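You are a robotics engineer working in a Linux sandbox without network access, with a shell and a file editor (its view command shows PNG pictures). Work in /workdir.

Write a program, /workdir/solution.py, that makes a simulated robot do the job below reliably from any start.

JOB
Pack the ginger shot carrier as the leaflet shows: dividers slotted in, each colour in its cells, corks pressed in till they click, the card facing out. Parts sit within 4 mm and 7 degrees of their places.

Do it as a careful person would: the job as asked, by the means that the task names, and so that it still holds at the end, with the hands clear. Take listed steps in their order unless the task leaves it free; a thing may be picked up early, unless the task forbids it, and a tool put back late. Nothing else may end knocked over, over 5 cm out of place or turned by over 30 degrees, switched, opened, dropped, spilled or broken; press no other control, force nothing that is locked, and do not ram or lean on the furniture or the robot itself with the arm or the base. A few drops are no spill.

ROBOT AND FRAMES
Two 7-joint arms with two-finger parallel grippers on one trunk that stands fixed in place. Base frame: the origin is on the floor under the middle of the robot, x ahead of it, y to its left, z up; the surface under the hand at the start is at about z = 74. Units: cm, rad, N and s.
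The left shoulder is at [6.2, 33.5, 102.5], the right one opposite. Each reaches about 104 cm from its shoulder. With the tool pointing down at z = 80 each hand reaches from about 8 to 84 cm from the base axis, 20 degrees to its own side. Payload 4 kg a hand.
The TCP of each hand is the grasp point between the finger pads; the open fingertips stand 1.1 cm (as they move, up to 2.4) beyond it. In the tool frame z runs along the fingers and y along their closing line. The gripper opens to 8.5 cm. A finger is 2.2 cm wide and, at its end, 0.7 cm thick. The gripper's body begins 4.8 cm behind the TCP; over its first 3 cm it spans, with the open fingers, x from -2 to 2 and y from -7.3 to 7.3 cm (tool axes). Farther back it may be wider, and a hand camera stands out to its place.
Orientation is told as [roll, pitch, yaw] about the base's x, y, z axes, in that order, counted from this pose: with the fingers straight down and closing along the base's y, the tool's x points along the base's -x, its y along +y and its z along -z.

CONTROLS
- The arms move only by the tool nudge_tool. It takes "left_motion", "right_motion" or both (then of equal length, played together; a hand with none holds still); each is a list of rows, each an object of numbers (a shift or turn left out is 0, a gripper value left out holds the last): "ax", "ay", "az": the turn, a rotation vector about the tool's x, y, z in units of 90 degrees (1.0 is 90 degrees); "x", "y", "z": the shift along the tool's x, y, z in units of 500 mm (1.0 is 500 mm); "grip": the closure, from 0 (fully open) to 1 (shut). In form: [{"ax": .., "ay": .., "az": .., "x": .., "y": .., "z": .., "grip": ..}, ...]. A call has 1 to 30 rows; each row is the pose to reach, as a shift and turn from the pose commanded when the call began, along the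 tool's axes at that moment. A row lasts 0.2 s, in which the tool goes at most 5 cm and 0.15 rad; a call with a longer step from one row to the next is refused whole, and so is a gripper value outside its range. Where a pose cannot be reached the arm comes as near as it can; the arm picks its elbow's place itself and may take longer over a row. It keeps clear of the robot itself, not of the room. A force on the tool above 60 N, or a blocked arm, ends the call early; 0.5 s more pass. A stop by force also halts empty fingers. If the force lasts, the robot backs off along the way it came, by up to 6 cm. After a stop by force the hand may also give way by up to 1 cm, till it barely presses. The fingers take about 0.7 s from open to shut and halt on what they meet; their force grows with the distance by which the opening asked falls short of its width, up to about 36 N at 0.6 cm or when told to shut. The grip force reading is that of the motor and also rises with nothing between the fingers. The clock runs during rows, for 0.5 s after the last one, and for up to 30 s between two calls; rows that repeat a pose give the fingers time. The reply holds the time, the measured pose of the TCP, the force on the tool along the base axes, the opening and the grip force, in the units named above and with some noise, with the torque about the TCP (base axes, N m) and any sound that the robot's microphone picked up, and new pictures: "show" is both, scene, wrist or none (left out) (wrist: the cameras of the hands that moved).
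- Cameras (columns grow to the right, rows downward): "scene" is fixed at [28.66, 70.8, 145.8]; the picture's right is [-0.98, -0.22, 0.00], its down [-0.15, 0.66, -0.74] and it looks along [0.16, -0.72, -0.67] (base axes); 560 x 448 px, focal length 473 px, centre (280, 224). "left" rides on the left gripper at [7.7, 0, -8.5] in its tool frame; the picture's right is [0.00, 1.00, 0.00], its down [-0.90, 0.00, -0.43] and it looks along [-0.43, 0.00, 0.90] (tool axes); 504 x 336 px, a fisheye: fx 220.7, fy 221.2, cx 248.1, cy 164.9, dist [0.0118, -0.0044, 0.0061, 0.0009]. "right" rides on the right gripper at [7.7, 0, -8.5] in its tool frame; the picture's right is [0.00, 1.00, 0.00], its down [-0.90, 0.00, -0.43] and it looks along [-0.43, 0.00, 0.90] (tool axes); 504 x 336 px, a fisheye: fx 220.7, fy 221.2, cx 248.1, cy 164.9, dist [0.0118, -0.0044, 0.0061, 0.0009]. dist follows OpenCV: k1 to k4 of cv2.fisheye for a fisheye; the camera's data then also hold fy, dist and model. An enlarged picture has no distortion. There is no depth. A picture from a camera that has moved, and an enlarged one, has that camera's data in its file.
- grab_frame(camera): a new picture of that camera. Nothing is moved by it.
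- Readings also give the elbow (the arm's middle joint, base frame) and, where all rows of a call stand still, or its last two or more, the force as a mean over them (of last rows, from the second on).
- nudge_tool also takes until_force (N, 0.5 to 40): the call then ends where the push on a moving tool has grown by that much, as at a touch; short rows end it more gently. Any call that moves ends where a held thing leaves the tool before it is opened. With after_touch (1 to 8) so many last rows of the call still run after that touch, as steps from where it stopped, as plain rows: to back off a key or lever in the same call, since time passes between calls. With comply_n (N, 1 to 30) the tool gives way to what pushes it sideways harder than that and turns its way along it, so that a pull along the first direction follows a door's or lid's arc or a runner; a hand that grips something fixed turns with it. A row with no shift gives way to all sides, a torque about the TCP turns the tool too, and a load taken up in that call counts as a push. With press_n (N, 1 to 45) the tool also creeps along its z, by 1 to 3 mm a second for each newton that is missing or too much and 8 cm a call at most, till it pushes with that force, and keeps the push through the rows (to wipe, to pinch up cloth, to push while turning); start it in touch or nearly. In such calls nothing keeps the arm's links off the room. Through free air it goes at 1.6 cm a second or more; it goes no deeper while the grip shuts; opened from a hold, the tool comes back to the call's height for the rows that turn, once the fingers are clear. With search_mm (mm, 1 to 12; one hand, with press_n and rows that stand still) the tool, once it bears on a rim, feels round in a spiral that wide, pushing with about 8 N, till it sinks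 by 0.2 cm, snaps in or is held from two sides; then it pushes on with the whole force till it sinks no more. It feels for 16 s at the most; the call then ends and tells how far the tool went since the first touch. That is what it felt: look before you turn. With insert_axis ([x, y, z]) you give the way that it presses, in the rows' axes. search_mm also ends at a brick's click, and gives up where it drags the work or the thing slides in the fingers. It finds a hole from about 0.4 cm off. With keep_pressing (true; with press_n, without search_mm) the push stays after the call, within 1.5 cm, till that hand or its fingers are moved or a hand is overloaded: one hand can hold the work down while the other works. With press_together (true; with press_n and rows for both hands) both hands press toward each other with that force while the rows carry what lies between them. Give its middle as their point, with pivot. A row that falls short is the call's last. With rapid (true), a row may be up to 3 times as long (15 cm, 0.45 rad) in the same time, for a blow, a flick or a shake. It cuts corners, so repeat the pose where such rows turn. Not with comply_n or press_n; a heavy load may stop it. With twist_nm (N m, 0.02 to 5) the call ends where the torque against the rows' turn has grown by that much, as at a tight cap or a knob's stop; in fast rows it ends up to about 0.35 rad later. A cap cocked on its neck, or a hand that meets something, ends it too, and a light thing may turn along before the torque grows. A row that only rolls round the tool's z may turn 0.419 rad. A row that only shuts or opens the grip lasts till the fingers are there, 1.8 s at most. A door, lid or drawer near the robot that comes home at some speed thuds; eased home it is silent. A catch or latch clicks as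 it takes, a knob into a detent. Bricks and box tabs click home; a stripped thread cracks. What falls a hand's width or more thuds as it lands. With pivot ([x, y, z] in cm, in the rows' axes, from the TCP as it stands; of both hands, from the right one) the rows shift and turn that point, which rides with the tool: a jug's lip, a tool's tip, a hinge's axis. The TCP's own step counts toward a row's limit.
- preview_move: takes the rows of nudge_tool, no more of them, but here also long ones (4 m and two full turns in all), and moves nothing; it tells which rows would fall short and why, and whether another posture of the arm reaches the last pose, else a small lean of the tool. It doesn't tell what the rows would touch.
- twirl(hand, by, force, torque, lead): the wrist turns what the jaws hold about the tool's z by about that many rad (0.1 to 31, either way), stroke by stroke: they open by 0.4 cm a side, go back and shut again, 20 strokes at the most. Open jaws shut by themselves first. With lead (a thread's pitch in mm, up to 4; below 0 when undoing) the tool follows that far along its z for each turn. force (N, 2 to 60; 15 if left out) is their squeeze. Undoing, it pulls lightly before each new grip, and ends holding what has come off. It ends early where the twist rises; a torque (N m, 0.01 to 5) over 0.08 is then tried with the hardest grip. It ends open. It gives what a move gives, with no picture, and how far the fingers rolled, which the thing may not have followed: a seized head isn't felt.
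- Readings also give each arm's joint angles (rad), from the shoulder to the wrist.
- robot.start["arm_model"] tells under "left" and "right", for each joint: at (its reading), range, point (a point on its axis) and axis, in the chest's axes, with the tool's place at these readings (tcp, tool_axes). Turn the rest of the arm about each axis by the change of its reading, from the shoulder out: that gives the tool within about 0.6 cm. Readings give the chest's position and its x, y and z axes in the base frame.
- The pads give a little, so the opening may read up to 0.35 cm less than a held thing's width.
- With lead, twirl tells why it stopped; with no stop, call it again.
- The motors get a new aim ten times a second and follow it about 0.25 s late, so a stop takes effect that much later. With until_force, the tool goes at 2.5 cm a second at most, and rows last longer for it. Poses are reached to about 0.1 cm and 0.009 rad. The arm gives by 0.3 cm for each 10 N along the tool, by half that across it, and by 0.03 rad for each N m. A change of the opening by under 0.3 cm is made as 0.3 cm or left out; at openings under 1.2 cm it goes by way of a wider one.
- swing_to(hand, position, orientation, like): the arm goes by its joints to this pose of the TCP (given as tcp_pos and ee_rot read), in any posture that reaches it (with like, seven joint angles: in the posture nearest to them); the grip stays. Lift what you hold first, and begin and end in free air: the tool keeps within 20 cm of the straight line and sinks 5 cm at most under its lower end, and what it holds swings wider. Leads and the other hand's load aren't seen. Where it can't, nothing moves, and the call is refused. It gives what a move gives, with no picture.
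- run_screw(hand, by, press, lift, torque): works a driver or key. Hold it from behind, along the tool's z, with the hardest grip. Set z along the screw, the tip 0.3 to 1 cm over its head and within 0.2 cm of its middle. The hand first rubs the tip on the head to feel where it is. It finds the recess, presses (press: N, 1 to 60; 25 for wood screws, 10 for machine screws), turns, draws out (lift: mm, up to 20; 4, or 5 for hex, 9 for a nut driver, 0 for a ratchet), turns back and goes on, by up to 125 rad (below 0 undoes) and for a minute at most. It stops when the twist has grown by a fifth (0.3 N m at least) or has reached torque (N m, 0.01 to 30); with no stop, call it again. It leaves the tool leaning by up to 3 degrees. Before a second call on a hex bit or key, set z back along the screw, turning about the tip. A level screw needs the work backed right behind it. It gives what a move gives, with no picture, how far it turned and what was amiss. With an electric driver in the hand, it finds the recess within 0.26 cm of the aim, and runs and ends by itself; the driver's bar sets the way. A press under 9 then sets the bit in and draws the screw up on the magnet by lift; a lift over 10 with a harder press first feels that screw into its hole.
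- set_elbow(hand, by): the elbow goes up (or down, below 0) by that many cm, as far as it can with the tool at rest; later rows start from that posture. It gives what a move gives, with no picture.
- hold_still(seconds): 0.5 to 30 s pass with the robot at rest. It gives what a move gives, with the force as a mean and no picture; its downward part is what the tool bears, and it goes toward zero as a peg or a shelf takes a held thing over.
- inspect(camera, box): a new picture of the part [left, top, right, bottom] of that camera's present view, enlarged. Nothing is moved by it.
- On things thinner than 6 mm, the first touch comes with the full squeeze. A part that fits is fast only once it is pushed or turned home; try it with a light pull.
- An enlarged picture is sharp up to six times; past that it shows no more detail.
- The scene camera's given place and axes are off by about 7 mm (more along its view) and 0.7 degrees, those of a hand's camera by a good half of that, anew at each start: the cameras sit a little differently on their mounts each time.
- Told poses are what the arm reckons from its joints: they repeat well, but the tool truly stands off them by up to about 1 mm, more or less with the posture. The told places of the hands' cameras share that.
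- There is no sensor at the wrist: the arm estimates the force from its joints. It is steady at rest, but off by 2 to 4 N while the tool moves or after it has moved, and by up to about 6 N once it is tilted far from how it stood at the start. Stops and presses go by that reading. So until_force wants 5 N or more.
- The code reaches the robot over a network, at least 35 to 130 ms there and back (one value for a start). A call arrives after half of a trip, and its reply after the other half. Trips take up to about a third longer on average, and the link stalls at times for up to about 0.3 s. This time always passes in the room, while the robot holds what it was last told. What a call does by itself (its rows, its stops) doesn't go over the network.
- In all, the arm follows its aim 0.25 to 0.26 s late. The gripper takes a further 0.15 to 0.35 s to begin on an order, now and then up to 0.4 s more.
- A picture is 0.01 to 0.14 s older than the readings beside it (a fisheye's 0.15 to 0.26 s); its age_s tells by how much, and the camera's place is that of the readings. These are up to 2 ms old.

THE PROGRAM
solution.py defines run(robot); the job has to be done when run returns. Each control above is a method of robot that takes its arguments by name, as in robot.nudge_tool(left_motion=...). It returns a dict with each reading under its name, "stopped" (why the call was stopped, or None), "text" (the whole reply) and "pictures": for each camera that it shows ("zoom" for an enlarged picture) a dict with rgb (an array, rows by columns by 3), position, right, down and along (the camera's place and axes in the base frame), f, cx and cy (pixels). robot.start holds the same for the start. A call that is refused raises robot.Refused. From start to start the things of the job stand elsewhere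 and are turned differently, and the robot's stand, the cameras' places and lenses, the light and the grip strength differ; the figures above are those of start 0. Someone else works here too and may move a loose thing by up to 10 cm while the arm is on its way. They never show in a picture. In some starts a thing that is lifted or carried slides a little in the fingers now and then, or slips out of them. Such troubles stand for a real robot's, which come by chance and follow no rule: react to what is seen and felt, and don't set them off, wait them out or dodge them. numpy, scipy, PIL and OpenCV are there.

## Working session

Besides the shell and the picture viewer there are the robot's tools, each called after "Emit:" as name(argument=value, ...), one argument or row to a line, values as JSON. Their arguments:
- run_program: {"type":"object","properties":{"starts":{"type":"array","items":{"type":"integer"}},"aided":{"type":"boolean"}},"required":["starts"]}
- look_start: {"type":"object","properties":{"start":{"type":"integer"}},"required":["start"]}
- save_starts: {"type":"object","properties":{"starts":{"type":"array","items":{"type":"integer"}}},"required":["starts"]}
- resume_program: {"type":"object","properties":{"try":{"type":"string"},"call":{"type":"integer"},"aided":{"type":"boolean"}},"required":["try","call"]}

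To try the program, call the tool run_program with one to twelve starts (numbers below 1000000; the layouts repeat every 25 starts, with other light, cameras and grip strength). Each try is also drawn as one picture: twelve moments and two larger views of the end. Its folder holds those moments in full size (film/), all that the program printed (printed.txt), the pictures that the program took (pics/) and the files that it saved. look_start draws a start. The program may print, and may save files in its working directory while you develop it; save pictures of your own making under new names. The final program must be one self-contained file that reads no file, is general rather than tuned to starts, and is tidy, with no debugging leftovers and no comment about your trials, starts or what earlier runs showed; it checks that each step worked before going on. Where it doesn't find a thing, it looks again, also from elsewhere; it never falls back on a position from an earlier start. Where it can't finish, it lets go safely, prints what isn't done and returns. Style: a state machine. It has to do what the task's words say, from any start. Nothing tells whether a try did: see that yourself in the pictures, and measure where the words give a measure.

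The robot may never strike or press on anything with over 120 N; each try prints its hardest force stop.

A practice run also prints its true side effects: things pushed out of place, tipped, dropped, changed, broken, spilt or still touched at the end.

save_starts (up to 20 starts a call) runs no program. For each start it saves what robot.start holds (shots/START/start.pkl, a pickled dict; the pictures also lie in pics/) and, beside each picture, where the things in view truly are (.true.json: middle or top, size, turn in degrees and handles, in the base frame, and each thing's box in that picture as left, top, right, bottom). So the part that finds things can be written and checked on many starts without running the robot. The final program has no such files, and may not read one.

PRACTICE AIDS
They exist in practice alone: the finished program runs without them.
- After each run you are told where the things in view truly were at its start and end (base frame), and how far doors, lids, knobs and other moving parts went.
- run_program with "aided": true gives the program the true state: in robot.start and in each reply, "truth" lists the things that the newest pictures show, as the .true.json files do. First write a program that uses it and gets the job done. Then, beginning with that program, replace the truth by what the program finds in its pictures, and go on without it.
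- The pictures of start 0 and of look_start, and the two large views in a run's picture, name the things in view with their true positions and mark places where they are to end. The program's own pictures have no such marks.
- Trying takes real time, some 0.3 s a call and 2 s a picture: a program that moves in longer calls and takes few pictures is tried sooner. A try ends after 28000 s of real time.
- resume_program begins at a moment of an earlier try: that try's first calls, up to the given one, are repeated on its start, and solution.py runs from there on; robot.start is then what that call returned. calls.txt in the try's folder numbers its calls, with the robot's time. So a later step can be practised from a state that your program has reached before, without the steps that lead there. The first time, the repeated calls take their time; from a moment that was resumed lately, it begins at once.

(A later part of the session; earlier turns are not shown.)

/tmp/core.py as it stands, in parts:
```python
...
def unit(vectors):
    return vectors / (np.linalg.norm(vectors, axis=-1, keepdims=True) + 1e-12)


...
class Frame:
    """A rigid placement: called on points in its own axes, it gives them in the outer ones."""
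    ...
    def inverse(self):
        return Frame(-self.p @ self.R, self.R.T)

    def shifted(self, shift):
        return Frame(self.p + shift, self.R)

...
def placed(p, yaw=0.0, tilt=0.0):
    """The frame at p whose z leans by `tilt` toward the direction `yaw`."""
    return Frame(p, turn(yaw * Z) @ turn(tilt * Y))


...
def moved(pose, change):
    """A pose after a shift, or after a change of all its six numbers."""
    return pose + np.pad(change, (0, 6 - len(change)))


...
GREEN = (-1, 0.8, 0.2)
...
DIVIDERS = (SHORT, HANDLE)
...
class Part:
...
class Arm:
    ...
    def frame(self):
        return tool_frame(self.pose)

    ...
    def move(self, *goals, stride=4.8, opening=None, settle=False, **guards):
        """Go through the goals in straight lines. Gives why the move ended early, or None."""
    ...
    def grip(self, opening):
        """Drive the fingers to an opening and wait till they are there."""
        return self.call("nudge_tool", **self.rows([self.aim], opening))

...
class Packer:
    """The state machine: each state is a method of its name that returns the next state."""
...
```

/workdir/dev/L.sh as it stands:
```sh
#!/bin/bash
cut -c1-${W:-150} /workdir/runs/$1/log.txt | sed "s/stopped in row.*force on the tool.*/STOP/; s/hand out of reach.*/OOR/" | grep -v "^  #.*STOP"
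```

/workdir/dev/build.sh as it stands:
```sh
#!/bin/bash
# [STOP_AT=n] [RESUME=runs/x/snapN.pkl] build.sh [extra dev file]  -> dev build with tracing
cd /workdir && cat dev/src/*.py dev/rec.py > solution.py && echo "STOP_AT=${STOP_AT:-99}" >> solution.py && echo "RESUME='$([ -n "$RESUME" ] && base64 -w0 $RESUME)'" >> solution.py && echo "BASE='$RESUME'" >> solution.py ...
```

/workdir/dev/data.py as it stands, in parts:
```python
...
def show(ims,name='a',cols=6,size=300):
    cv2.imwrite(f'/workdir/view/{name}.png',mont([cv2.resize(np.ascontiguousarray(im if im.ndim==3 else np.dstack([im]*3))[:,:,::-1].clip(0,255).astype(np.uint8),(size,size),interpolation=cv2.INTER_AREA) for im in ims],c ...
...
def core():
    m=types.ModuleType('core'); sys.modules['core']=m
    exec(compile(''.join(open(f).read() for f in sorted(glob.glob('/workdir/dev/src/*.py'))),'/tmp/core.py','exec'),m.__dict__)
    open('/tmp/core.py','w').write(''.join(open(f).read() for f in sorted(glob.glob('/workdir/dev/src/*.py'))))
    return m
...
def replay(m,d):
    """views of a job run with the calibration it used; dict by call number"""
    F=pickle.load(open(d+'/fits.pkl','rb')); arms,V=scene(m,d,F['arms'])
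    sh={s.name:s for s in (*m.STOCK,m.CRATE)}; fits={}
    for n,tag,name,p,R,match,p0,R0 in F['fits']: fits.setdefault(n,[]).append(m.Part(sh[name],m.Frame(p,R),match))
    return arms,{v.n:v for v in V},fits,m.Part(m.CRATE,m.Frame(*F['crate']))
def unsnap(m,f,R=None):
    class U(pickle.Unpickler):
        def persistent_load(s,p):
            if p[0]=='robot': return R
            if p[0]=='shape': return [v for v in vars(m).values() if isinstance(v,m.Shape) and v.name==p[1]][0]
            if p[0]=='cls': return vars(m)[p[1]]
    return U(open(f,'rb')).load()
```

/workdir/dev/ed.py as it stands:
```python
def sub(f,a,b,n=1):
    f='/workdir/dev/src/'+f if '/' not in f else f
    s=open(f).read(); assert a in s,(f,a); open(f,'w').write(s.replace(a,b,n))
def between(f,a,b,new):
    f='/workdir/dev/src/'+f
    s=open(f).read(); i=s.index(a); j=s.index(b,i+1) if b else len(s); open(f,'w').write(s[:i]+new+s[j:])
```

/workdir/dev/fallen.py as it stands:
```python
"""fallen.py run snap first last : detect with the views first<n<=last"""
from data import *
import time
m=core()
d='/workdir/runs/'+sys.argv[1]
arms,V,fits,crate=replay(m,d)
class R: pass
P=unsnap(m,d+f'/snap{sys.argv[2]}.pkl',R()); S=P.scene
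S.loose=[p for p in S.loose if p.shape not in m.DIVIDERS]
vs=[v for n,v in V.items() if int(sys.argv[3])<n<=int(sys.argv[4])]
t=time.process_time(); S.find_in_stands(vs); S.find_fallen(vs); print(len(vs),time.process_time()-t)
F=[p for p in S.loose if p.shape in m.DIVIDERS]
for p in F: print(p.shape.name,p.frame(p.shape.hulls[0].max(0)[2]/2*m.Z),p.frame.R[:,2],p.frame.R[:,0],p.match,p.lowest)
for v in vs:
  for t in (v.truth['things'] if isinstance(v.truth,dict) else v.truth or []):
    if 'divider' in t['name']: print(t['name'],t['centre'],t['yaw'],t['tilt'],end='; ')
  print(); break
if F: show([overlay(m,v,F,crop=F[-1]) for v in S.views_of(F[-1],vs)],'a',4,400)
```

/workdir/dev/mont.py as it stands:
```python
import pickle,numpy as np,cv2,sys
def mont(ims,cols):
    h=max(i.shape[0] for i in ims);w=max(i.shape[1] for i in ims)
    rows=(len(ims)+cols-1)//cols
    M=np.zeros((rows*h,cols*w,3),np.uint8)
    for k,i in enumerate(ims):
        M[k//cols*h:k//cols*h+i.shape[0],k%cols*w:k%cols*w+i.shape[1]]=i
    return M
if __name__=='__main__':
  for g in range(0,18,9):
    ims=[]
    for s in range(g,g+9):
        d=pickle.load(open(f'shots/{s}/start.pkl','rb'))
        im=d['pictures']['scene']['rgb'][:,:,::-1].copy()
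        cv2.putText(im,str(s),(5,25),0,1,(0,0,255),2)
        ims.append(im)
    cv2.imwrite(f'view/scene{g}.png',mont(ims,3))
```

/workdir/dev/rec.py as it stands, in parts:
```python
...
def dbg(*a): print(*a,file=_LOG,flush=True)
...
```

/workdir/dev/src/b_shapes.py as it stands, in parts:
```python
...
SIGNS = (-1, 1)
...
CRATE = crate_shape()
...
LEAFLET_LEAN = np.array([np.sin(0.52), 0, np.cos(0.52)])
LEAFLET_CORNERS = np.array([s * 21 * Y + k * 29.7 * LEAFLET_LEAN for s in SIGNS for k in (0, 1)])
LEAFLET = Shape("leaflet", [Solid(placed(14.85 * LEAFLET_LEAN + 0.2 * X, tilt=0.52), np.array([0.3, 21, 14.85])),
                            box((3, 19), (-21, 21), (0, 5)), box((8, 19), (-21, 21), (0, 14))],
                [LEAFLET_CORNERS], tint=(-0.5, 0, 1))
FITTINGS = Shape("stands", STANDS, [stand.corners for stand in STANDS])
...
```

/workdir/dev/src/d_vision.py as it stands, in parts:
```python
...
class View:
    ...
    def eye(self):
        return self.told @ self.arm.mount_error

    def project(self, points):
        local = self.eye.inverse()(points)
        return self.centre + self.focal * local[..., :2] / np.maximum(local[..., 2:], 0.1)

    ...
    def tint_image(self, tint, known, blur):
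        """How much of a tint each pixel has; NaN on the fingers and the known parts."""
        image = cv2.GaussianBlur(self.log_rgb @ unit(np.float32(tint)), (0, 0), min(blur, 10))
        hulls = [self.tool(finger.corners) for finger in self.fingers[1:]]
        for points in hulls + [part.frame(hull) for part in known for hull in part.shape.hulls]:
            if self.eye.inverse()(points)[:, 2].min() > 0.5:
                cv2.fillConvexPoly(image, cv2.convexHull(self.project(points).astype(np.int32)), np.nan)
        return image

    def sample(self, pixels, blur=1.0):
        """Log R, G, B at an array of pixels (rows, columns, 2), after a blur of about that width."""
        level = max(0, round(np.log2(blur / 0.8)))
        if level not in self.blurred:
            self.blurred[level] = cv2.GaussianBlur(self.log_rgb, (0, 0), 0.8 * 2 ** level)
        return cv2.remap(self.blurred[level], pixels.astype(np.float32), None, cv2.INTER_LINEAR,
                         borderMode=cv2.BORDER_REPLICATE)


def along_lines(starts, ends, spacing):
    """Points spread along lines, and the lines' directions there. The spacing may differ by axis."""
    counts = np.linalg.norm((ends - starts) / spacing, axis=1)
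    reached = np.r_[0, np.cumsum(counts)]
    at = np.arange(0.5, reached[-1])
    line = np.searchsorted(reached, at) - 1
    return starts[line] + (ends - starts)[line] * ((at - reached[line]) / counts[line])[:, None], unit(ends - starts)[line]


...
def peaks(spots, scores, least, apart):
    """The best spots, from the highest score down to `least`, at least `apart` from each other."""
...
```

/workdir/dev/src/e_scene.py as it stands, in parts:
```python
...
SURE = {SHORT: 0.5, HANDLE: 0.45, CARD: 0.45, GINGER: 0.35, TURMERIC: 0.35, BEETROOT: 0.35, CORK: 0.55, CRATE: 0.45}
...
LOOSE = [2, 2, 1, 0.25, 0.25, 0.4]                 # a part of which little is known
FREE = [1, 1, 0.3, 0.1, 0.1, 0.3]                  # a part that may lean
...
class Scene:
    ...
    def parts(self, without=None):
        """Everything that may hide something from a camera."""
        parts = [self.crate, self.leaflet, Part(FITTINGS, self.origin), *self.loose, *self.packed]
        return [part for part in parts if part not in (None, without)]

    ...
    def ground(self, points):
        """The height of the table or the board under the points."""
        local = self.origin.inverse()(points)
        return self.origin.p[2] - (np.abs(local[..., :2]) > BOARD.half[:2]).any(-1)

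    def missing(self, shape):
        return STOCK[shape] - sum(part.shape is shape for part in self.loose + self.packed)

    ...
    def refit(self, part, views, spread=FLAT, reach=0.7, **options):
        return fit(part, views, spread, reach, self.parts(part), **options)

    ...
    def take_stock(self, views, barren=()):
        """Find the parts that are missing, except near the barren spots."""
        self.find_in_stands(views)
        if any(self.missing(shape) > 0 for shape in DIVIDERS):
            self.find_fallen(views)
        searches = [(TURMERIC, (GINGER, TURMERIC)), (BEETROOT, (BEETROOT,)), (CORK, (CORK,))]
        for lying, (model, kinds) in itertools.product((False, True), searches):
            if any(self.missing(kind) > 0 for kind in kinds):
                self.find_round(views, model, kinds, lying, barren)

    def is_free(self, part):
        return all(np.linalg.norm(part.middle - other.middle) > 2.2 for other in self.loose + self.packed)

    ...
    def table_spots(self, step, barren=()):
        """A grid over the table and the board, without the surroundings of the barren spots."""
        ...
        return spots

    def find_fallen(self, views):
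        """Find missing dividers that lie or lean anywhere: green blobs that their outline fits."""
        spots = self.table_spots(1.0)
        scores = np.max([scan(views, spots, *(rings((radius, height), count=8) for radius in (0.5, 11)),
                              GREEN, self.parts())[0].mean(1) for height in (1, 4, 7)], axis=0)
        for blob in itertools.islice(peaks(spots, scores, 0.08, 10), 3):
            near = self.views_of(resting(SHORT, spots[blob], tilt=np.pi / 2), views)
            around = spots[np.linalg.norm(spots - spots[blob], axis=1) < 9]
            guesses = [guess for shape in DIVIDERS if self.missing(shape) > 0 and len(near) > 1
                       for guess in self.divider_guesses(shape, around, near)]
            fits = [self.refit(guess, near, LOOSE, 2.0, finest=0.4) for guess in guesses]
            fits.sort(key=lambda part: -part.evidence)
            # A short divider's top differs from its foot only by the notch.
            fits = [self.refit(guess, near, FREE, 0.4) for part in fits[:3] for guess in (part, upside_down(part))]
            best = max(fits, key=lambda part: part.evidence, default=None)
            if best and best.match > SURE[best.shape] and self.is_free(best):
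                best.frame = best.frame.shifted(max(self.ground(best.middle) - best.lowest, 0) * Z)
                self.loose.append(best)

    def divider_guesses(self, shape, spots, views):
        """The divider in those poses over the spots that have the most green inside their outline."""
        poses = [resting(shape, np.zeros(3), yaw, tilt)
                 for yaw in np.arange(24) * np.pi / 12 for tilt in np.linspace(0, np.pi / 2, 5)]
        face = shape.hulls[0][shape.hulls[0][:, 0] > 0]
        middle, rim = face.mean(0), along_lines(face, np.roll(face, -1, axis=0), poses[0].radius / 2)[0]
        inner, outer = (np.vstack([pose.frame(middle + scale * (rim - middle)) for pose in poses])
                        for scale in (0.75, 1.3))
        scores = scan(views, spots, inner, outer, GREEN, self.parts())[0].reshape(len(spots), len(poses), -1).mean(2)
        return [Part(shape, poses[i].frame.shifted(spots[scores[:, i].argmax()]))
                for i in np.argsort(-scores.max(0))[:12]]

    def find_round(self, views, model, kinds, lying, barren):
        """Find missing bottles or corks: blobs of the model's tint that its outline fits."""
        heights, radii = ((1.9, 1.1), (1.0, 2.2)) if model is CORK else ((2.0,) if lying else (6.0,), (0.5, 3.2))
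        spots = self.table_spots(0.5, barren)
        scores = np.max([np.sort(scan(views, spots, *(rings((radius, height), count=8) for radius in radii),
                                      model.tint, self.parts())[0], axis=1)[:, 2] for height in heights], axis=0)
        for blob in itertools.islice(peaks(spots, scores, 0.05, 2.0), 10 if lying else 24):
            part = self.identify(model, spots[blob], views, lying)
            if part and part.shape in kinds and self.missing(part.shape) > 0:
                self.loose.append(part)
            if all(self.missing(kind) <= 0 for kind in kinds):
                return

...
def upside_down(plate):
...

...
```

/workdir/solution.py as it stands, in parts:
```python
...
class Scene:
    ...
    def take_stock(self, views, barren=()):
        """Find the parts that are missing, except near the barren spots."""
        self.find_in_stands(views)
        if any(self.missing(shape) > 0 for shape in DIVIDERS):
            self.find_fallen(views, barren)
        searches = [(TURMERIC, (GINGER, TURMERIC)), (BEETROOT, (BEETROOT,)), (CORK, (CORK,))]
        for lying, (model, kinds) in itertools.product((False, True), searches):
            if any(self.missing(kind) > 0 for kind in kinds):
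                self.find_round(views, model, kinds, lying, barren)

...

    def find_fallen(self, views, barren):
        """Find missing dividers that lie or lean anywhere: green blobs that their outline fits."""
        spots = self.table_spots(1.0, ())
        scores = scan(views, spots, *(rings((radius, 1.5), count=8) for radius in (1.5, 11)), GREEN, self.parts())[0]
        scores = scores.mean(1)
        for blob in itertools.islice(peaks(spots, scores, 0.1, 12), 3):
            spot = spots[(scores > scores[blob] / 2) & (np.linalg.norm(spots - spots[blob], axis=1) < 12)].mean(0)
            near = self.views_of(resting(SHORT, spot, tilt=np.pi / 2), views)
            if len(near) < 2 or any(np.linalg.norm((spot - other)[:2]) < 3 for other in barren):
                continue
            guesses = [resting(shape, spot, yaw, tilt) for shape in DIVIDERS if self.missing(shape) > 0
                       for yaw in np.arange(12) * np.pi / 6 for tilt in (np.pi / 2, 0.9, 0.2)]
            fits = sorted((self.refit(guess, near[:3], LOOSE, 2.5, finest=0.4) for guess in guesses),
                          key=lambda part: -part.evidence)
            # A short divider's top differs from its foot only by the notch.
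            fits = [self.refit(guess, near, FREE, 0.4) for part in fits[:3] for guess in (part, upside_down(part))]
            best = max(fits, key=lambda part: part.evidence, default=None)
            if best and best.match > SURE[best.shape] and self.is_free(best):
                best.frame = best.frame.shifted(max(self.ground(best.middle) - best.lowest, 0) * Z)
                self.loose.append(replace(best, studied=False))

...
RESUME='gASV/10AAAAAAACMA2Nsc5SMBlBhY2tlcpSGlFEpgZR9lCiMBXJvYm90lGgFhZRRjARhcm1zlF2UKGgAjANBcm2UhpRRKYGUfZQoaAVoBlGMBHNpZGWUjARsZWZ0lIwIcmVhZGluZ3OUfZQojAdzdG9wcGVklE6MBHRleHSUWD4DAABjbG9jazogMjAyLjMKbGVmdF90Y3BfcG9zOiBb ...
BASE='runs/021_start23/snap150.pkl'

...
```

```bash
cd /workdir/dev; python3 - <<'E'
from ed import *
between('e_scene.py','    def find_fallen','    def find_round','''    def find_fallen(self, views):
        """Find missing dividers that lie or lean anywhere, by the green patches that the views show."""
        spots = np.vstack([self.table_spots(1.0) + height * Z for height in (0.5, 2, 4, 6)])
        images = [view.patches(GREEN, self.parts()) for view in views]
        labels = np.array([ndimage.map_coordinates(image, view.project(spots).T[::-1], order=0, cval=-1)
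                           for view, image in zip(views, images)]).reshape(len(views), len(spots))
        for blob in itertools.islice(peaks(spots, (labels > 0).sum(0) - 2.0 * (labels == 0).sum(0), 1.5, 10), 4):
            patches = [Patch(*seen) for seen in zip(views, images, labels[:, blob]) if seen[2] > 0]
            best = self.divider_from(sorted(patches, key=lambda patch: patch.cut_off)[:4])
            if best and self.is_free(best):
                best.frame = best.frame.shifted(max(self.ground(best.middle) - best.lowest, 0) * Z)
                self.loose.append(best)

    def divider_from(self, patches):
        """The missing divider that has these patches for its silhouettes, if its edges bear it out."""
        def overlap(part):
            return np.mean([patch.overlap(part) for patch in patches])

        views, middle = [patch.view for patch in patches], Patch.meeting_point(patches)
        turns = [placed(middle, yaw, tilt) for yaw in np.arange(24) * np.pi / 12 for tilt in np.arange(9) * np.pi / 16]
        guesses = [Part(shape, frame @ Frame(-0.45 * shape.hulls[0].max(0)[2] * Z))
                   for shape in DIVIDERS if self.missing(shape) > 0 for frame in turns]
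        guesses = sorted(guesses, key=overlap)[-10:]
        fits = sorted((self.refit(guess, views, LOOSE, 2.0, finest=0.4) for guess in guesses), key=overlap)[-3:]
        # A short divider's top differs from its foot only by the notch.
        fits = [self.refit(guess, views, FREE, 0.4) for part in fits for guess in (part, upside_down(part))]
        fits = [part for part in fits if part.match > SURE[part.shape] and overlap(part) > 0.6]
        return max(fits, key=lambda part: part.evidence, default=None)

''')
sub('d_vision.py','''    def sample(self''','''    def patches(self, tint, known):
        """For each pixel the number of its strongly tinted patch: 0 for none, -1 where the view is blocked."""
        image = self.tint_image(tint, known, 1.0)
        blocked = np.isnan(image)
        usual = np.median(image[~blocked]) if not blocked.all() else 0
        return ndimage.label(image > usual + 0.35)[0] - blocked

    def sample(self''')
sub('d_vision.py','''def along_lines''','''class Patch:
    """One patch of a view, taken as a silhouette."""

    def __init__(self, view, labels, number):
        self.view, self.inside, self.open = view, labels == number, labels >= 0
        rim = ndimage.binary_dilation(np.pad(self.inside, 1)) & ~np.pad(self.inside, 1)
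        self.cut_off = 1 - np.pad(self.open, 1)[rim].mean()      # the share of its rim that isn't its own

    def overlap(self, part):
        """How well a part covers it, from 0 to 1."""
        corners = cv2.convexHull(self.view.project(part.frame(part.shape.hulls[0])).astype(np.int32))
        covered = cv2.fillConvexPoly(np.zeros(self.inside.shape, np.uint8), corners, 1).view(bool) & self.open
        return np.count_nonzero(covered & self.inside) / np.count_nonzero(covered | self.inside)

    @staticmethod
    def meeting_point(patches):
        """The point nearest to the rays through the patches' middles."""
        matrix, vector = 1e-9 * np.eye(3), np.zeros(3)
        for patch in patches:
            view = patch.view
            ray = unit(view.eye.R @ np.r_[np.argwhere(patch.inside).mean(0)[::-1] - view.centre, view.focal])
            across = (np.eye(3) - np.outer(ray, ray)) / (0.03 + patch.cut_off)
            matrix, vector = matrix + across, vector + across @ view.eye.p
        return np.linalg.solve(matrix, vector)


def along_lines''')
E
sed -i 's/^if F: show/if F and len(sys.argv)>5: show/' fallen.py
cat > fall_all.sh <<'E'
(for a in "158 164" "164 170" "170 202" "202 230" "230 261" "268 299"; do ./P fallen.py 023_start23 150 $a | cut -c1-150 | grep -v "^short divider \[48.0"; done) > /tmp/o1 2>&1 & (for a in "158 164" "164 195" "195 223" "223 254"; do ./P fallen.py 021_start23 150 $a | cut -c1-150| grep -v "^short divider \[48.0"; done) > /tmp/o2 2>&1; wait; cat /tmp/o1 /tmp/o2
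E
bash fall_all.sh
```

```text
3 0.23052855999999977
3 0.2267388669999999
20 0.5315796939999999
18 0.439074749
20 0.5205508409999999
20 0.5101063359999998
3 0.21871953399999988
20 0.5016040130000001
18 0.4660513989999999
20 1.0429089509999998
```

```bash
cd /workdir/dev; cat > /tmp/s.py <<'E'
from data import *
m=core()
for d,ns in (('023_start23',(160,166,168,173,176)),('021_start23',(160,)),('021_start1',None),('021_start5',None),('021_start9',None),('021_start10',None),('021_start18',None),('019_start16',None),('021_start6',None),('021_start8',None)):
  arms,V,fits,crate=replay(m,'/workdir/runs/'+d)
  for n in ns or [n for n,v in V.items() if v.tag=='check'][1:2]:
    im=V[n].tint_image(m.GREEN,[],1.); x=im[np.isfinite(im)]; print(d,n,np.percentile(x-np.median(x),[1,25,75,90,95,98,99.5]))
E
./P /tmp/s.py
```

```text
023_start23 160 [-0.258 -0.07   0.099  0.254  0.276  0.281  0.291]
023_start23 166 [-0.245 -0.116  0.048  0.196  0.225  0.231  0.257]
023_start23 168 [-0.149 -0.096  0.06   0.101  0.11   0.123  0.268]
023_start23 173 [-0.289 -0.12   0.113  0.116  0.117  0.119  0.138]
023_start23 176 [-0.227 -0.115  0.066  0.103  0.119  0.127  0.181]
021_start23 160 [-0.249 -0.066  0.111  0.175  0.324  0.331  0.34 ]
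021_start1 107 [-0.162 -0.035  0.106  0.182  0.2    0.508  0.529]
021_start5 125 [-0.162 -0.04   0.092  0.228  0.248  0.399  0.478]
021_start9 112 [-0.147 -0.037  0.113  0.201  0.215  0.426  0.493]
021_start10 126 [-0.174 -0.047  0.117  0.187  0.21   0.396  0.481]
021_start18 102 [-0.138 -0.03   0.108  0.172  0.184  0.423  0.5  ]
019_start16 115 [-0.171 -0.048  0.119  0.205  0.228  0.375  0.459]
021_start6 120 [-0.161 -0.042  0.094  0.189  0.203  0.435  0.505]
021_start8 132 [-0.154 -0.039  0.101  0.193  0.208  0.387  0.48 ]
```

```bash
cd /workdir/dev; cat > /tmp/s.py <<'E'
from data import *
m=core()
ims=[]
for d,ns in (('023_start23',(160,166,173,176)),('021_start1',None),('021_start5',None),('021_start9',None),('021_start10',None),('021_start18',None),('019_start16',None),('021_start6',None),('021_start8',None)):
  arms,V,fits,crate=replay(m,'/workdir/runs/'+d)
  for n in ns or [n for n,v in V.items() if v.tag=='check'][1:2]:
    v=V[n]; im=cv2.GaussianBlur(v.log_rgb@np.float32([-1,1,0]),(0,0),1); x=im.ravel(); print(d,n,np.percentile(x,[1,25,50,75,90,95,98,99.5]))
    ims.append(cv2.applyColorMap(np.clip(128+im*350,0,255).astype(np.uint8),cv2.COLORMAP_JET)[:,:,::-1])
show(ims,'a',6,220)
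E
./P /tmp/s.py
```

```text
023_start23 160 [-0.445 -0.239 -0.155 -0.061  0.1    0.181  0.189  0.196]
023_start23 166 [-0.329 -0.227 -0.127 -0.068 -0.019  0.175  0.186  0.202]
023_start23 173 [-0.453 -0.233 -0.104 -0.001  0.     0.     0.001  0.065]
023_start23 176 [-0.387 -0.25  -0.121 -0.062 -0.027 -0.011  0.028  0.102]
021_start1 107 [-0.53  -0.42  -0.377 -0.254 -0.164 -0.148  0.229  0.26 ]
021_start5 125 [-0.472 -0.355 -0.311 -0.194 -0.038 -0.015  0.174  0.275]
021_start9 112 [-0.544 -0.435 -0.394 -0.258 -0.162 -0.148  0.12   0.205]
021_start10 126 [-0.469 -0.347 -0.295 -0.154 -0.078 -0.053  0.181  0.294]
021_start18 102 [-0.43  -0.332 -0.297 -0.166 -0.092 -0.081  0.207  0.309]
019_start16 115 [-0.486 -0.367 -0.317 -0.17  -0.071 -0.047  0.143  0.249]
021_start6 120 [-0.47  -0.361 -0.315 -0.198 -0.095 -0.082  0.209  0.301]
021_start8 132 [-0.525 -0.415 -0.37  -0.247 -0.143 -0.128  0.093  0.215]
```

View /workdir/view/a.png

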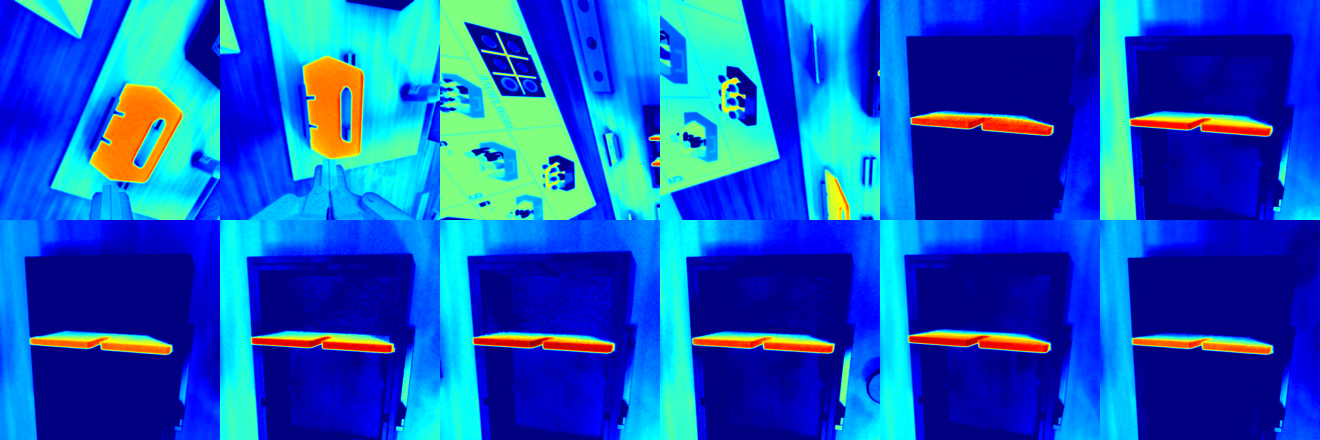

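```bash
cd /workdir/dev; python3 - <<'E'
from ed import *
between('d_vision.py','    def patches','    def sample','''    def green_patches(self, known):
        """For each pixel the number of its patch of more green than red: 0 for none, -1 where the view is blocked."""
        image = self.tint_image((-1, 1, 0), known, 1.0)
        return ndimage.label(image > 0.025)[0] - np.isnan(image)

''')
sub('e_scene.py','view.patches(GREEN, self.parts())','view.green_patches(self.parts())')
E
bash fall_all.sh
```

```text
3 1.4593549220000002
handle divider [59.987 31.749 81.528] [-0.349  0.001  0.937] [-0.937 -0.003 -0.349] 0.6165654833531017 75.59437850737167
3 1.164336124
handle divider [59.965 31.699 81.597] [-0.345 -0.012  0.939] [-0.939  0.002 -0.345] 0.5462047558152003 75.57515537185519
20 1.926144436
18 1.5660743409999998
handle divider [60.    31.687 81.499] [-0.359 -0.007  0.933] [-0.933 -0.001 -0.359] 0.6764100633153863 75.55497871149939
20 1.5547540190000002
handle divider [59.946 31.71  81.326] [-0.35   0.014  0.937] [-0.937 -0.002 -0.35 ] 0.5930547422085071 75.29954671139193
20 1.8266708629999995
3 1.273595409
handle divider [55.686 32.011 76.564] [-1.     0.006  0.004] [-0.004 -0.008 -1.   ] 0.6655772781748251 76.228798463784
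20 1.3393962719999997
handle divider [55.647 31.994 76.463] [-1.     0.013  0.003] [-0.003 -0.02  -1.   ] 0.7921397445790739 76.03741042948278
18 1.3492405389999997
handle divider [55.717 31.99  76.488] [-1.     0.007  0.001] [-0.001  0.006 -1.   ] 0.8002845606993094 76.19091538239394
20 1.411480482
handle divider [55.655 31.936 76.499] [-1.     0.008  0.006] [-0.006 -0.01  -1.   ] 0.7657518234531486 76.13010428049274
```

```bash
cd /workdir/dev; cat > /tmp/s.py <<'E'
from data import *
m=core()
d='/workdir/runs/023_start23'
arms,V,fits,crate=replay(m,d)
class R: pass
ims=[]
for a,b in ((170,202),(268,299)):
  P=unsnap(m,d+f'/snap150.pkl',R()); S=P.scene
  S.loose=[p for p in S.loose if p.shape not in m.DIVIDERS]
  vs=[v for n,v in V.items() if a<n<=b]
  rf=S.refit; last=[]
  def refit(p,v,sp,*a,**k):
    r=rf(p,v,sp,*a,**k)
    if sp is m.FREE: print('   ',len(v),r.middle.round(1),r.frame.R[:,2].round(2),round(r.match,2),round(r.evidence),np.round([q.overlap(r) for q in last[-1]],2))
    return r
  S.refit=refit
  dg=S.divider_from
  def dgs(ps):
    last.append(ps); print('  patches',[(p.view.n,int(p.inside.sum()),round(float(p.cut_off),2)) for p in ps],m.Patch.meeting_point(ps))
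    for p in ps: ims.append(np.where(p.inside[...,None],[255,0,255],p.view.rgb*(0.4+0.6*p.open[...,None])))
    return dg(ps)
  S.divider_from=dgs
  print(a,b); S.find_fallen(vs)
show(ims[:8],'a',4,300)
E
./P /tmp/s.py
```

```text
170 202
  patches [(190, 172, 0.1), (179, 347, 0.3), (176, 2566, 0.44)] [60.071 25.094 81.315]
    3 [60.2 25.  83.7] [-0.28  0.07  0.96] 0.1 -75 [0.01 0.03 0.41]
    3 [60.3 25.5 83.4] [ 0.28 -0.08 -0.96] 0.12 -61 [0.01 0.03 0.41]
    3 [60.  25.5 81.5] [-0.39  0.13  0.91] 0.17 -41 [0.1  0.18 0.28]
    3 [59.9 25.7 81.5] [ 0.36 -0.11 -0.93] 0.16 -42 [0.11 0.11 0.29]
    3 [60.  25.8 81.3] [-0.36  0.01  0.93] 0.19 -41 [0.11 0.13 0.32]
    3 [60.1 25.7 81.1] [ 0.38 -0.01 -0.93] 0.14 -45 [0.12 0.12 0.3 ]
  patches [(176, 1082, 0.0), (179, 869, 0.06)] [77.468 11.034 77.433]
    2 [77.3 11.7 78.6] [-0.4   0.16  0.9 ] 0.21 -12 [0.13 0.06]
    2 [77.4 11.7 78.6] [ 0.41 -0.14 -0.9 ] 0.14 -13 [0.11 0.05]
    2 [80.1 10.2 77.5] [-0.23  0.6   0.77] 0.3 -2 [0.04 0.16]
    2 [80.4  9.9 77.2] [ 0.2  -0.6  -0.77] 0.34 1 [0.05 0.15]
    2 [77.2 11.4 78.4] [-0.46  0.2   0.86] 0.18 -16 [0.13 0.07]
    2 [77.2 11.1 78.3] [ 0.49 -0.21 -0.85] 0.16 -11 [0.12 0.07]
268 299
  patches [(287, 170, 0.11), (277, 388, 0.33), (274, 2636, 0.44)] [60.186 25.273 80.945]
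    3 [59.  26.2 81.2] [-0.21  0.13  0.97] 0.11 -71 [0.04 0.07 0.33]
    3 [59.1 25.9 81.1] [ 0.23 -0.17 -0.96] 0.14 -54 [0.04 0.06 0.31]
    3 [60.2 25.4 84. ] [-0.28 -0.06  0.96] 0.12 -69 [0.   0.03 0.44]
    3 [60.2 25.3 83.6] [ 0.27  0.05 -0.96] 0.12 -62 [0.   0.03 0.41]
    3 [59.9 25.7 81.4] [-0.36  0.02  0.93] 0.18 -43 [0.11 0.14 0.32]
    3 [60.  25.6 81.3] [ 0.37 -0.04 -0.93] 0.15 -45 [0.12 0.13 0.3 ]
  patches [(274, 1050, 0.0), (277, 873, 0.07)] [77.388 10.991 77.484]
    2 [77.6 11.3 77.7] [-0.37  0.18  0.91] 0.23 -7 [0.12 0.06]
    2 [77.4 11.3 77.6] [ 0.35 -0.16 -0.93] 0.14 -10 [0.11 0.06]
    2 [77.2 11.1 78.3] [-0.44  0.03  0.89] 0.22 -12 [0.13 0.07]
    2 [77.1 10.9 78.2] [ 0.43 -0.05 -0.9 ] 0.19 -11 [0.11 0.07]
    2 [80.1 10.1 77.5] [-0.22  0.6   0.77] 0.39 5 [0.04 0.16]
    2 [80.3  9.9 77.1] [ 0.19 -0.61 -0.77] 0.35 2 [0.04 0.15]
```

View /workdir/view/a.png

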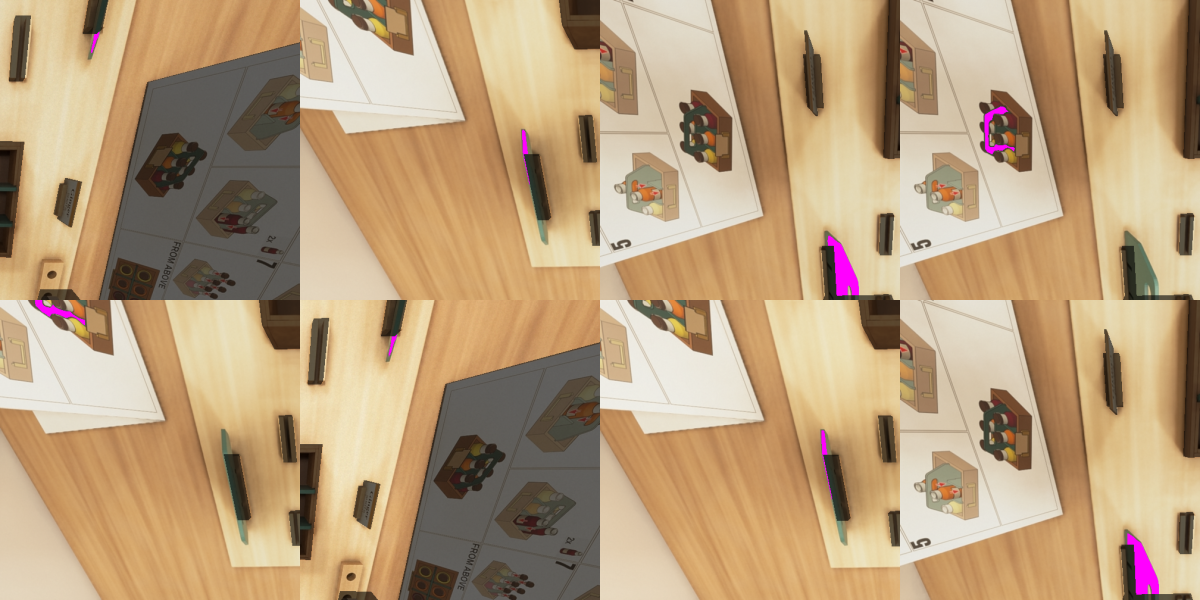

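```bash
cd /workdir/dev; python3 - <<'E'
from ed import *
sub('b_shapes.py','LEAFLET_CORNERS = np.array([s * 21 * Y + k * 29.7 * LEAFLET_LEAN for s in SIGNS for k in (0, 1)])','LEAFLET_SHEET = np.array([y * Y + up * LEAFLET_LEAN for y in np.linspace(-21, 21, 9) for up in np.linspace(0, 29.7, 9)])')
sub('b_shapes.py','[LEAFLET_CORNERS]','[LEAFLET_SHEET]')
sub('d_vision.py','''            if self.eye.inverse()(points)[:, 2].min() > 0.5:
                cv2.fillConvexPoly(image, cv2.convexHull(self.project(points).astype(np.int32)), np.nan)''','''            ahead = points[self.eye.inverse()(points)[:, 2] > 0.5]
            if len(ahead) > 2:
                cv2.fillConvexPoly(image, cv2.convexHull(self.project(ahead).astype(np.int32)), np.nan)''')
sub('e_scene.py','''        images = [view.green_patches(self.parts()) for view in views]''','''        known = [part for part in self.parts() if part.shape not in (CRATE, FITTINGS)]     # it may lie on those
        images = [view.green_patches(known) for view in views]''')
E
bash fall_all.sh; cd /workdir; STOP_AT=3 RESUME=runs/021_start23/snap150.pkl dev/build.sh
```

```text
3 1.1901374380000003
handle divider [59.987 31.749 81.528] [-0.349  0.001  0.937] [-0.937 -0.003 -0.349] 0.6169039235185089 75.5945091095918
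3 1.186175199
handle divider [59.964 31.7   81.596] [-0.345 -0.012  0.939] [-0.939  0.002 -0.345] 0.5454891876248847 75.57492488887357
20 1.9703979399999998
handle divider [60.006 31.746 81.35 ] [-0.357  0.01   0.934] [-0.934 -0.002 -0.357] 0.6301532509207228 75.3741080151715
18 1.662515822
20 1.7108992949999995
handle divider [59.946 31.71  81.324] [-0.35   0.015  0.937] [-0.937 -0.002 -0.35 ] 0.6052349931495776 75.29506423680017
20 1.8132294079999998
handle divider [59.967 31.734 81.45 ] [-0.357  0.012  0.934] [-0.934 -0.001 -0.357] 0.602499926264233 75.46218099477686
3 1.3232367480000002
handle divider [55.687 32.011 76.564] [-1.     0.006  0.004] [-0.004 -0.008 -1.   ] 0.6655201871990462 76.22924079488939
20 1.41201533
handle divider [55.804 31.968 76.288] [-0.982  0.006 -0.19 ] [ 0.19  -0.005 -0.982] 0.6479197190290975 74.84095159033859
18 1.530203679
handle divider [55.717 31.99  76.488] [-1.     0.007  0.001] [-0.001  0.006 -1.   ] 0.800539486332897 76.1908665205492
20 1.3991007460000002
handle divider [55.663 31.912 76.392] [-1.     0.007  0.003] [-0.003  0.012 -1.   ] 0.6876682476140429 76.02733688828056
1976 solution.py
```

```bash
cd /workdir/dev; python3 - <<'E'
from ed import *
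sub('e_scene.py','def find_fallen(self, views):','def find_fallen(self, views, barren):')
sub('e_scene.py','self.find_fallen(views)','self.find_fallen(views, barren)')
sub('e_scene.py','''            if best and self.is_free(best):
                best.frame = best.frame.shifted(max(self.ground(best.middle) - best.lowest, 0) * Z)
                self.loose.append(best)''','''            if best and self.is_free(best) and all(np.linalg.norm(best.middle - spot) > 3 for spot in barren):
                frame = best.frame.shifted(max(self.ground(best.middle) - best.lowest, 0) * Z)
                self.loose.append(replace(best, frame=frame, studied=False))''')
E
sed -i 's/S.find_fallen(vs)/S.find_fallen(vs,())/' fallen.py; cd /workdir; STOP_AT=3 RESUME=runs/021_start23/snap150.pkl dev/build.sh
```

```text
1976 solution.py
```

Emit:
resume_program(
  try="021_start23",
  call=150,
  aided=true,
)

```text
start 23: the program ran to its end; ended at 247 s after 31 calls; force stops 0; side effects: none; picture: runs/024_start23/film.png
truly, at the start (base frame, cm): short divider middle [53.0, 39.0, 78.1], turned -90.0 degrees; short divider middle [53.0, 25.0, 78.1], turned -90.0 degrees; handle divider middle [62.0, 32.0, 81.2], turned -90.0 degrees; ginger shot bottle middle [31.4, -30.8, 79.6], turned 162.0 degrees; ginger shot bottle middle [37.2, 29.5, 79.6], turned 21.0 degrees; turmeric shot bottle middle [38.1, -33.7, 79.6], turned -18.0 degrees; turmeric shot bottle middle [30.2, 11.9, 79.6], turned 88.0 degrees; beetroot shot bottle middle [36.6, 3.3, 79.6], turned 6.0 degrees; beetroot shot bottle middle [51.1, -33.2, 79.6], turned -42.0 degrees; label card middle [62.5, 6.0, 77.6], turned -90.0 degrees; cork stopper middle [37.9, -8.4, 76.3], turned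 -161.0 degrees; cork stopper middle [65.6, -26.7, 76.4], turned 134.0 degrees; cork stopper middle [47.6, -15.4, 76.3], turned -123.0 degrees; cork stopper middle [34.1, -23.6, 76.3], turned 99.0 degrees; cork stopper middle [54.3, -22.2, 76.3], turned 109.0 degrees; cork stopper middle [73.0, -34.0, 75.3], turned -91.0 degrees
truly, at the end (base frame, cm): short divider middle [48.0, 8.5, 78.7], turned 179.0 degrees; short divider middle [47.9, 3.5, 78.7], turned 0.0 degrees; handle divider middle [48.0, 6.0, 81.8], turned -90.0 degrees; ginger shot bottle middle [31.4, -30.8, 79.6], turned 162.0 degrees; ginger shot bottle middle [37.2, 29.5, 79.6], turned 21.0 degrees; turmeric shot bottle middle [38.1, -33.7, 79.6], turned -18.0 degrees; turmeric shot bottle middle [30.2, 11.9, 79.6], turned 88.0 degrees; beetroot shot bottle middle [36.6, 3.3, 79.6], turned 6.0 degrees; beetroot shot bottle middle [51.1, -33.2, 79.6], turned -42.0 degrees; label card middle [62.5, 6.0, 77.6], turned -90.0 degrees; cork stopper middle [37.9, -8.4, 76.3], turned -161.0 degrees; cork stopper middle [65.6, -26.7, 76.4], turned 134.0 degrees; cork stopper middle [47.6, -15.4, 76.3], turned -123.0 degrees; cork stopper middle [34.1, -23.6, 76.3], turned 99.0 degrees; cork stopper middle [54.3, -22.2, 76.3], turned 109.0 degrees; cork stopper middle [73.0, -34.0, 75.3], turned -91.0 degrees
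Not packed: ginger bottle, ginger bottle, turmeric bottle, turmeric bottle, beetroot bottle, beetroot bottle, cork, cork, cork, cork, cork, cork, card
```

```bash
cd /workdir; W=220 dev/L.sh 024_start23 | head -60
```

```text
== choose->GRASP #150 t202 cpu0.1 [2] left hand[62.02 31.91 81.06] T0.0 m0.62 grasp[62.02 30.41 87.53 -0.   -0.    1.57] o2.1 packs=True goal[47.97  5.9  75.44] T0.00 yaw1.57
   fit#152 hand[62.11 31.93 81.06] T0.0 m0.66 |err[ 0.11 -0.07 -0.14] T0 d[0.09 0.02 0.  ] rot[0.01 0.02 0.13]
   fit#154 hand[62.11 31.95 81.06] T0.0 m0.70 |err[ 0.11 -0.05 -0.14] T0 d[-0.01  0.02 -0.  ] rot[0.   0.01 0.29]
   grip#156 0.00 -> 0.48 f30.8
== grasp->CARRY #156 t211 cpu0.1 
== carry->INSERT #158 t216 cpu0.0 
   fit#159 hand[47.84  5.89 88.82] T0.3 m0.74 |err[-0.06 -0.11 -0.38] T0 d[-0.02 -0.   -0.24] rot[-0.18  0.51 -0.33]
   fit#159 crat[48.    5.89 77.67] T0.0 m0.75 d[ 0.02 -0.01  0.03] rot[ 0.   -0.    0.09]
   fit#166 hand[47.98  5.91 88.24] T0.2 m0.75 |err[-0.02 -0.09 -0.46] T1 d[-0.02  0.01 -0.29] rot[-0.17  0.47 -0.28]
   fit#166 crat[48.01  5.89 77.67] T0.0 m0.77 d[ 0.02 -0.    0.02] rot[0.   0.   0.06]
   move#168 e[ 0.02  0.   -0.01  0.2  -0.2   0.  ] F[ 0.7 -1.8  0.9] M[0.44 0.19 0.04] o0.48 None
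   fit#169 hand[48.    5.91 85.84] T0.3 m0.79 |err[-0.   -0.09 -0.36] T0 d[-0.01 -0.01 -0.21] rot[ 0.03  0.51 -0.31]
   move#171 e[ 0.02 -0.01 -0.02  0.    0.    0.2 ] F[ 0.4 -0.4  0.6] M[0.04 0.11 0.15] o0.48 None
   move#172 e[ 0.    0.02  0.55 -0.2   0.2   0.  ] F[ 0.  -2.   1.7] M[ 0.31 -0.04  0.1 ] o0.48 STOP
   grip#173 1.40 -> 1.39 f0.0
== insert->CHECK #174 t236 cpu0.5 
   fit#176 hand[48.03  5.94 81.72] T0.3 m0.61 |err[ 0.03 -0.06 -0.08] T0 d[-0.03  0.02  0.05] rot[ 0.25 -0.47 -0.72]
== check->CHOOSE #180 t244 cpu0.2 
== finish->DONE #181 t247 cpu0.0 
```

```bash
cd /workdir; cat > dev/x_drop.py <<'E'

# dev: let each divider topple once, to practise the recovery
_carry=Packer.carry
def _drop(self):
    k=self.places.index(self.place); done=self.__dict__.setdefault('_dropped',set())
    if k in done or k>2: return _carry(self)
    done.add(k); arm=self.plan.arm
    rng=np.random.default_rng(int(abs(self.robot.start['left_joint angles'][0])*1000)+k+SEED)
    a=arm.aim.copy(); arm.move(moved(a,4*Z),stride=2)
    far=rng.random()<.5 and k<2
    d=np.array([-rng.uniform(2.5,5) if far else rng.uniform(-1.5,1.5),rng.uniform(-2,2),2.6,rng.choice([-1,1])*.5,0,rng.uniform(-.6,.6)])
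    if k<2 and d[3]*np.sin(a[5])>0 : d[3]*=-1
    arm.move(moved(a,d+[0,0,1.4,0,0,0]),moved(a,d),stride=2); dbg('DROP',d)
    arm.grip(8.5); raise Slipped
Packer.carry=_drop
SEED=0
E
STOP_AT=3 dev/build.sh dev/x_drop.py
```

```text
1992 solution.py
```

Emit:
run_program(
  starts=[7,13],
  aided=true,
)

```text
start 7: the program ran to its end; ended at 325 s after 184 calls; force stops 0; side effects: none; picture: runs/025_start7/film.png
truly, at the start (base frame, cm): short divider middle [53.0, 39.0, 78.1], turned -90.0 degrees; short divider middle [53.0, 25.0, 78.1], turned -90.0 degrees; handle divider middle [62.0, 32.0, 81.2], turned -90.0 degrees; ginger shot bottle middle [36.5, 5.7, 79.6], turned 170.0 degrees; ginger shot bottle middle [32.9, 34.3, 79.6], turned 51.0 degrees; turmeric shot bottle middle [44.5, -24.2, 79.6], turned 21.0 degrees; turmeric shot bottle middle [50.0, -17.9, 79.6], turned -101.0 degrees; beetroot shot bottle middle [46.1, 29.8, 79.6], turned 72.0 degrees; beetroot shot bottle middle [54.0, -25.9, 79.6], turned -165.0 degrees; label card middle [62.5, 6.0, 77.6], turned -90.0 degrees; cork stopper middle [30.5, -9.3, 76.3], turned -22.0 degrees; cork stopper middle [68.7, -13.0, 75.4], turned -91.0 degrees; cork stopper middle [38.9, -10.8, 76.3], turned 72.0 degrees; cork stopper middle [72.7, -22.9, 75.3], turned 120.0 degrees; cork stopper middle [43.6, -30.8, 76.3], turned -44.0 degrees; cork stopper middle [45.4, -36.7, 75.4], turned 172.0 degrees
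truly, at the end (base frame, cm): short divider middle [48.0, 3.4, 78.7], turned 0.0 degrees; short divider middle [48.8, 24.5, 76.1], turned -125.0 degrees; handle divider middle [62.0, 32.0, 81.2], turned -90.0 degrees; ginger shot bottle middle [36.5, 5.7, 79.6], turned 170.0 degrees; ginger shot bottle middle [32.9, 34.3, 79.6], turned 51.0 degrees; turmeric shot bottle middle [44.5, -24.2, 79.6], turned 21.0 degrees; turmeric shot bottle middle [50.0, -17.9, 79.6], turned -101.0 degrees; beetroot shot bottle middle [40.9, 33.3, 76.9], turned 53.0 degrees; beetroot shot bottle middle [54.0, -25.9, 79.6], turned -165.0 degrees; label card middle [62.5, 6.0, 77.6], turned -90.0 degrees; cork stopper middle [30.5, -9.3, 76.3], turned -22.0 degrees; cork stopper middle [68.7, -13.0, 75.4], turned -91.0 degrees; cork stopper middle [38.9, -10.8, 76.3], turned 72.0 degrees; cork stopper middle [72.7, -22.9, 75.3], turned 120.0 degrees; cork stopper middle [43.6, -30.8, 76.3], turned -44.0 degrees; cork stopper middle [45.4, -36.7, 75.4], turned 172.0 degrees
The short divider slipped out of the fingers.
ution.py", line 1974, in main
    try: P.run()
         ~~~~~^^
  File "solution.py", line 1400, in run
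    state = getattr(self, state.name.lower())()
  File "solution.py", line 1947, in g
    p=self.plan; x=f"[{self.places.index(self.place)}] {p.arm.side} {_desc(p.part)} grasp{p.grasp.pose} o{p.grasp.opening:.1f} packs={p.packs} goal{p.goal.p} T{p.goal.tilt:.2f} yaw{p.goal_yaw:.2f}"
                                                                                                                                                    ^^^^^^^^
AttributeError: 'NoneType' object has no attribute 'p'

start 13: the program ran to its end; ended at 574 s after 407 calls; force stops 0; side effects: none; picture: runs/025_start13/film.png
truly, at the start (base frame, cm): short divider middle [58.0, 29.0, 78.1], turned -90.0 degrees; short divider middle [58.0, 15.0, 78.1], turned -90.0 degrees; handle divider middle [67.0, 22.0, 81.2], turned -90.0 degrees; ginger shot bottle middle [41.0, 4.6, 79.6], turned -86.0 degrees; ginger shot bottle middle [62.5, 14.7, 79.6], turned -56.0 degrees; turmeric shot bottle middle [59.0, -43.1, 79.6], turned 80.0 degrees; turmeric shot bottle middle [45.3, -33.2, 79.6], turned 12.0 degrees; beetroot shot bottle middle [43.4, -17.2, 79.6], turned 96.0 degrees; beetroot shot bottle middle [45.4, -42.5, 79.6], turned 117.0 degrees; label card middle [67.5, -4.0, 77.6], turned -90.0 degrees; cork stopper middle [51.6, -33.5, 76.3], turned -18.0 degrees; cork stopper middle [56.4, -28.3, 76.3], turned 13.0 degrees; cork stopper middle [76.5, -32.7, 75.3], turned 117.0 degrees; cork stopper middle [54.1, -22.8, 76.3], turned 9.0 degrees; cork stopper middle [57.1, -33.6, 76.3], turned 88.0 degrees; cork stopper middle [71.0, -26.4, 76.3], turned -61.0 degrees
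truly, at the end (base frame, cm): short divider middle [53.0, -1.5, 78.7], turned 0.0 degrees; short divider middle [53.1, -6.6, 78.7], turned 0.0 degrees; handle divider middle [69.7, 22.2, 76.1], turned -88.0 degrees; ginger shot bottle middle [41.0, 4.6, 79.6], turned -86.0 degrees; ginger shot bottle middle [62.7, 14.8, 79.6], turned -61.0 degrees; turmeric shot bottle middle [59.0, -43.1, 79.6], turned 80.0 degrees; turmeric shot bottle middle [45.3, -33.2, 79.6], turned 12.0 degrees; beetroot shot bottle middle [43.4, -17.2, 79.6], turned 96.0 degrees; beetroot shot bottle middle [45.4, -42.5, 79.6], turned 117.0 degrees; label card middle [67.5, -4.0, 77.6], turned -90.0 degrees; cork stopper middle [51.6, -33.5, 76.3], turned -18.0 degrees; cork stopper middle [56.4, -28.3, 76.3], turned 13.0 degrees; cork stopper middle [76.5, -32.7, 75.3], turned 117.0 degrees; cork stopper middle [54.1, -22.8, 76.3], turned 9.0 degrees; cork stopper middle [57.1, -33.6, 76.3], turned 88.0 degrees; cork stopper middle [71.0, -26.4, 76.3], turned -61.0 degrees
The short divider slipped out of the fingers.
The short divider slipped out of the fingers.
The handle divider slipped out of the fingers.
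Not packed: handle divider, ginger bottle, ginger bottle, turmeric bottle, turmeric bottle, beetroot bottle, beetroot bottle, cork, cork, cork, cork, cork, cork, card
```

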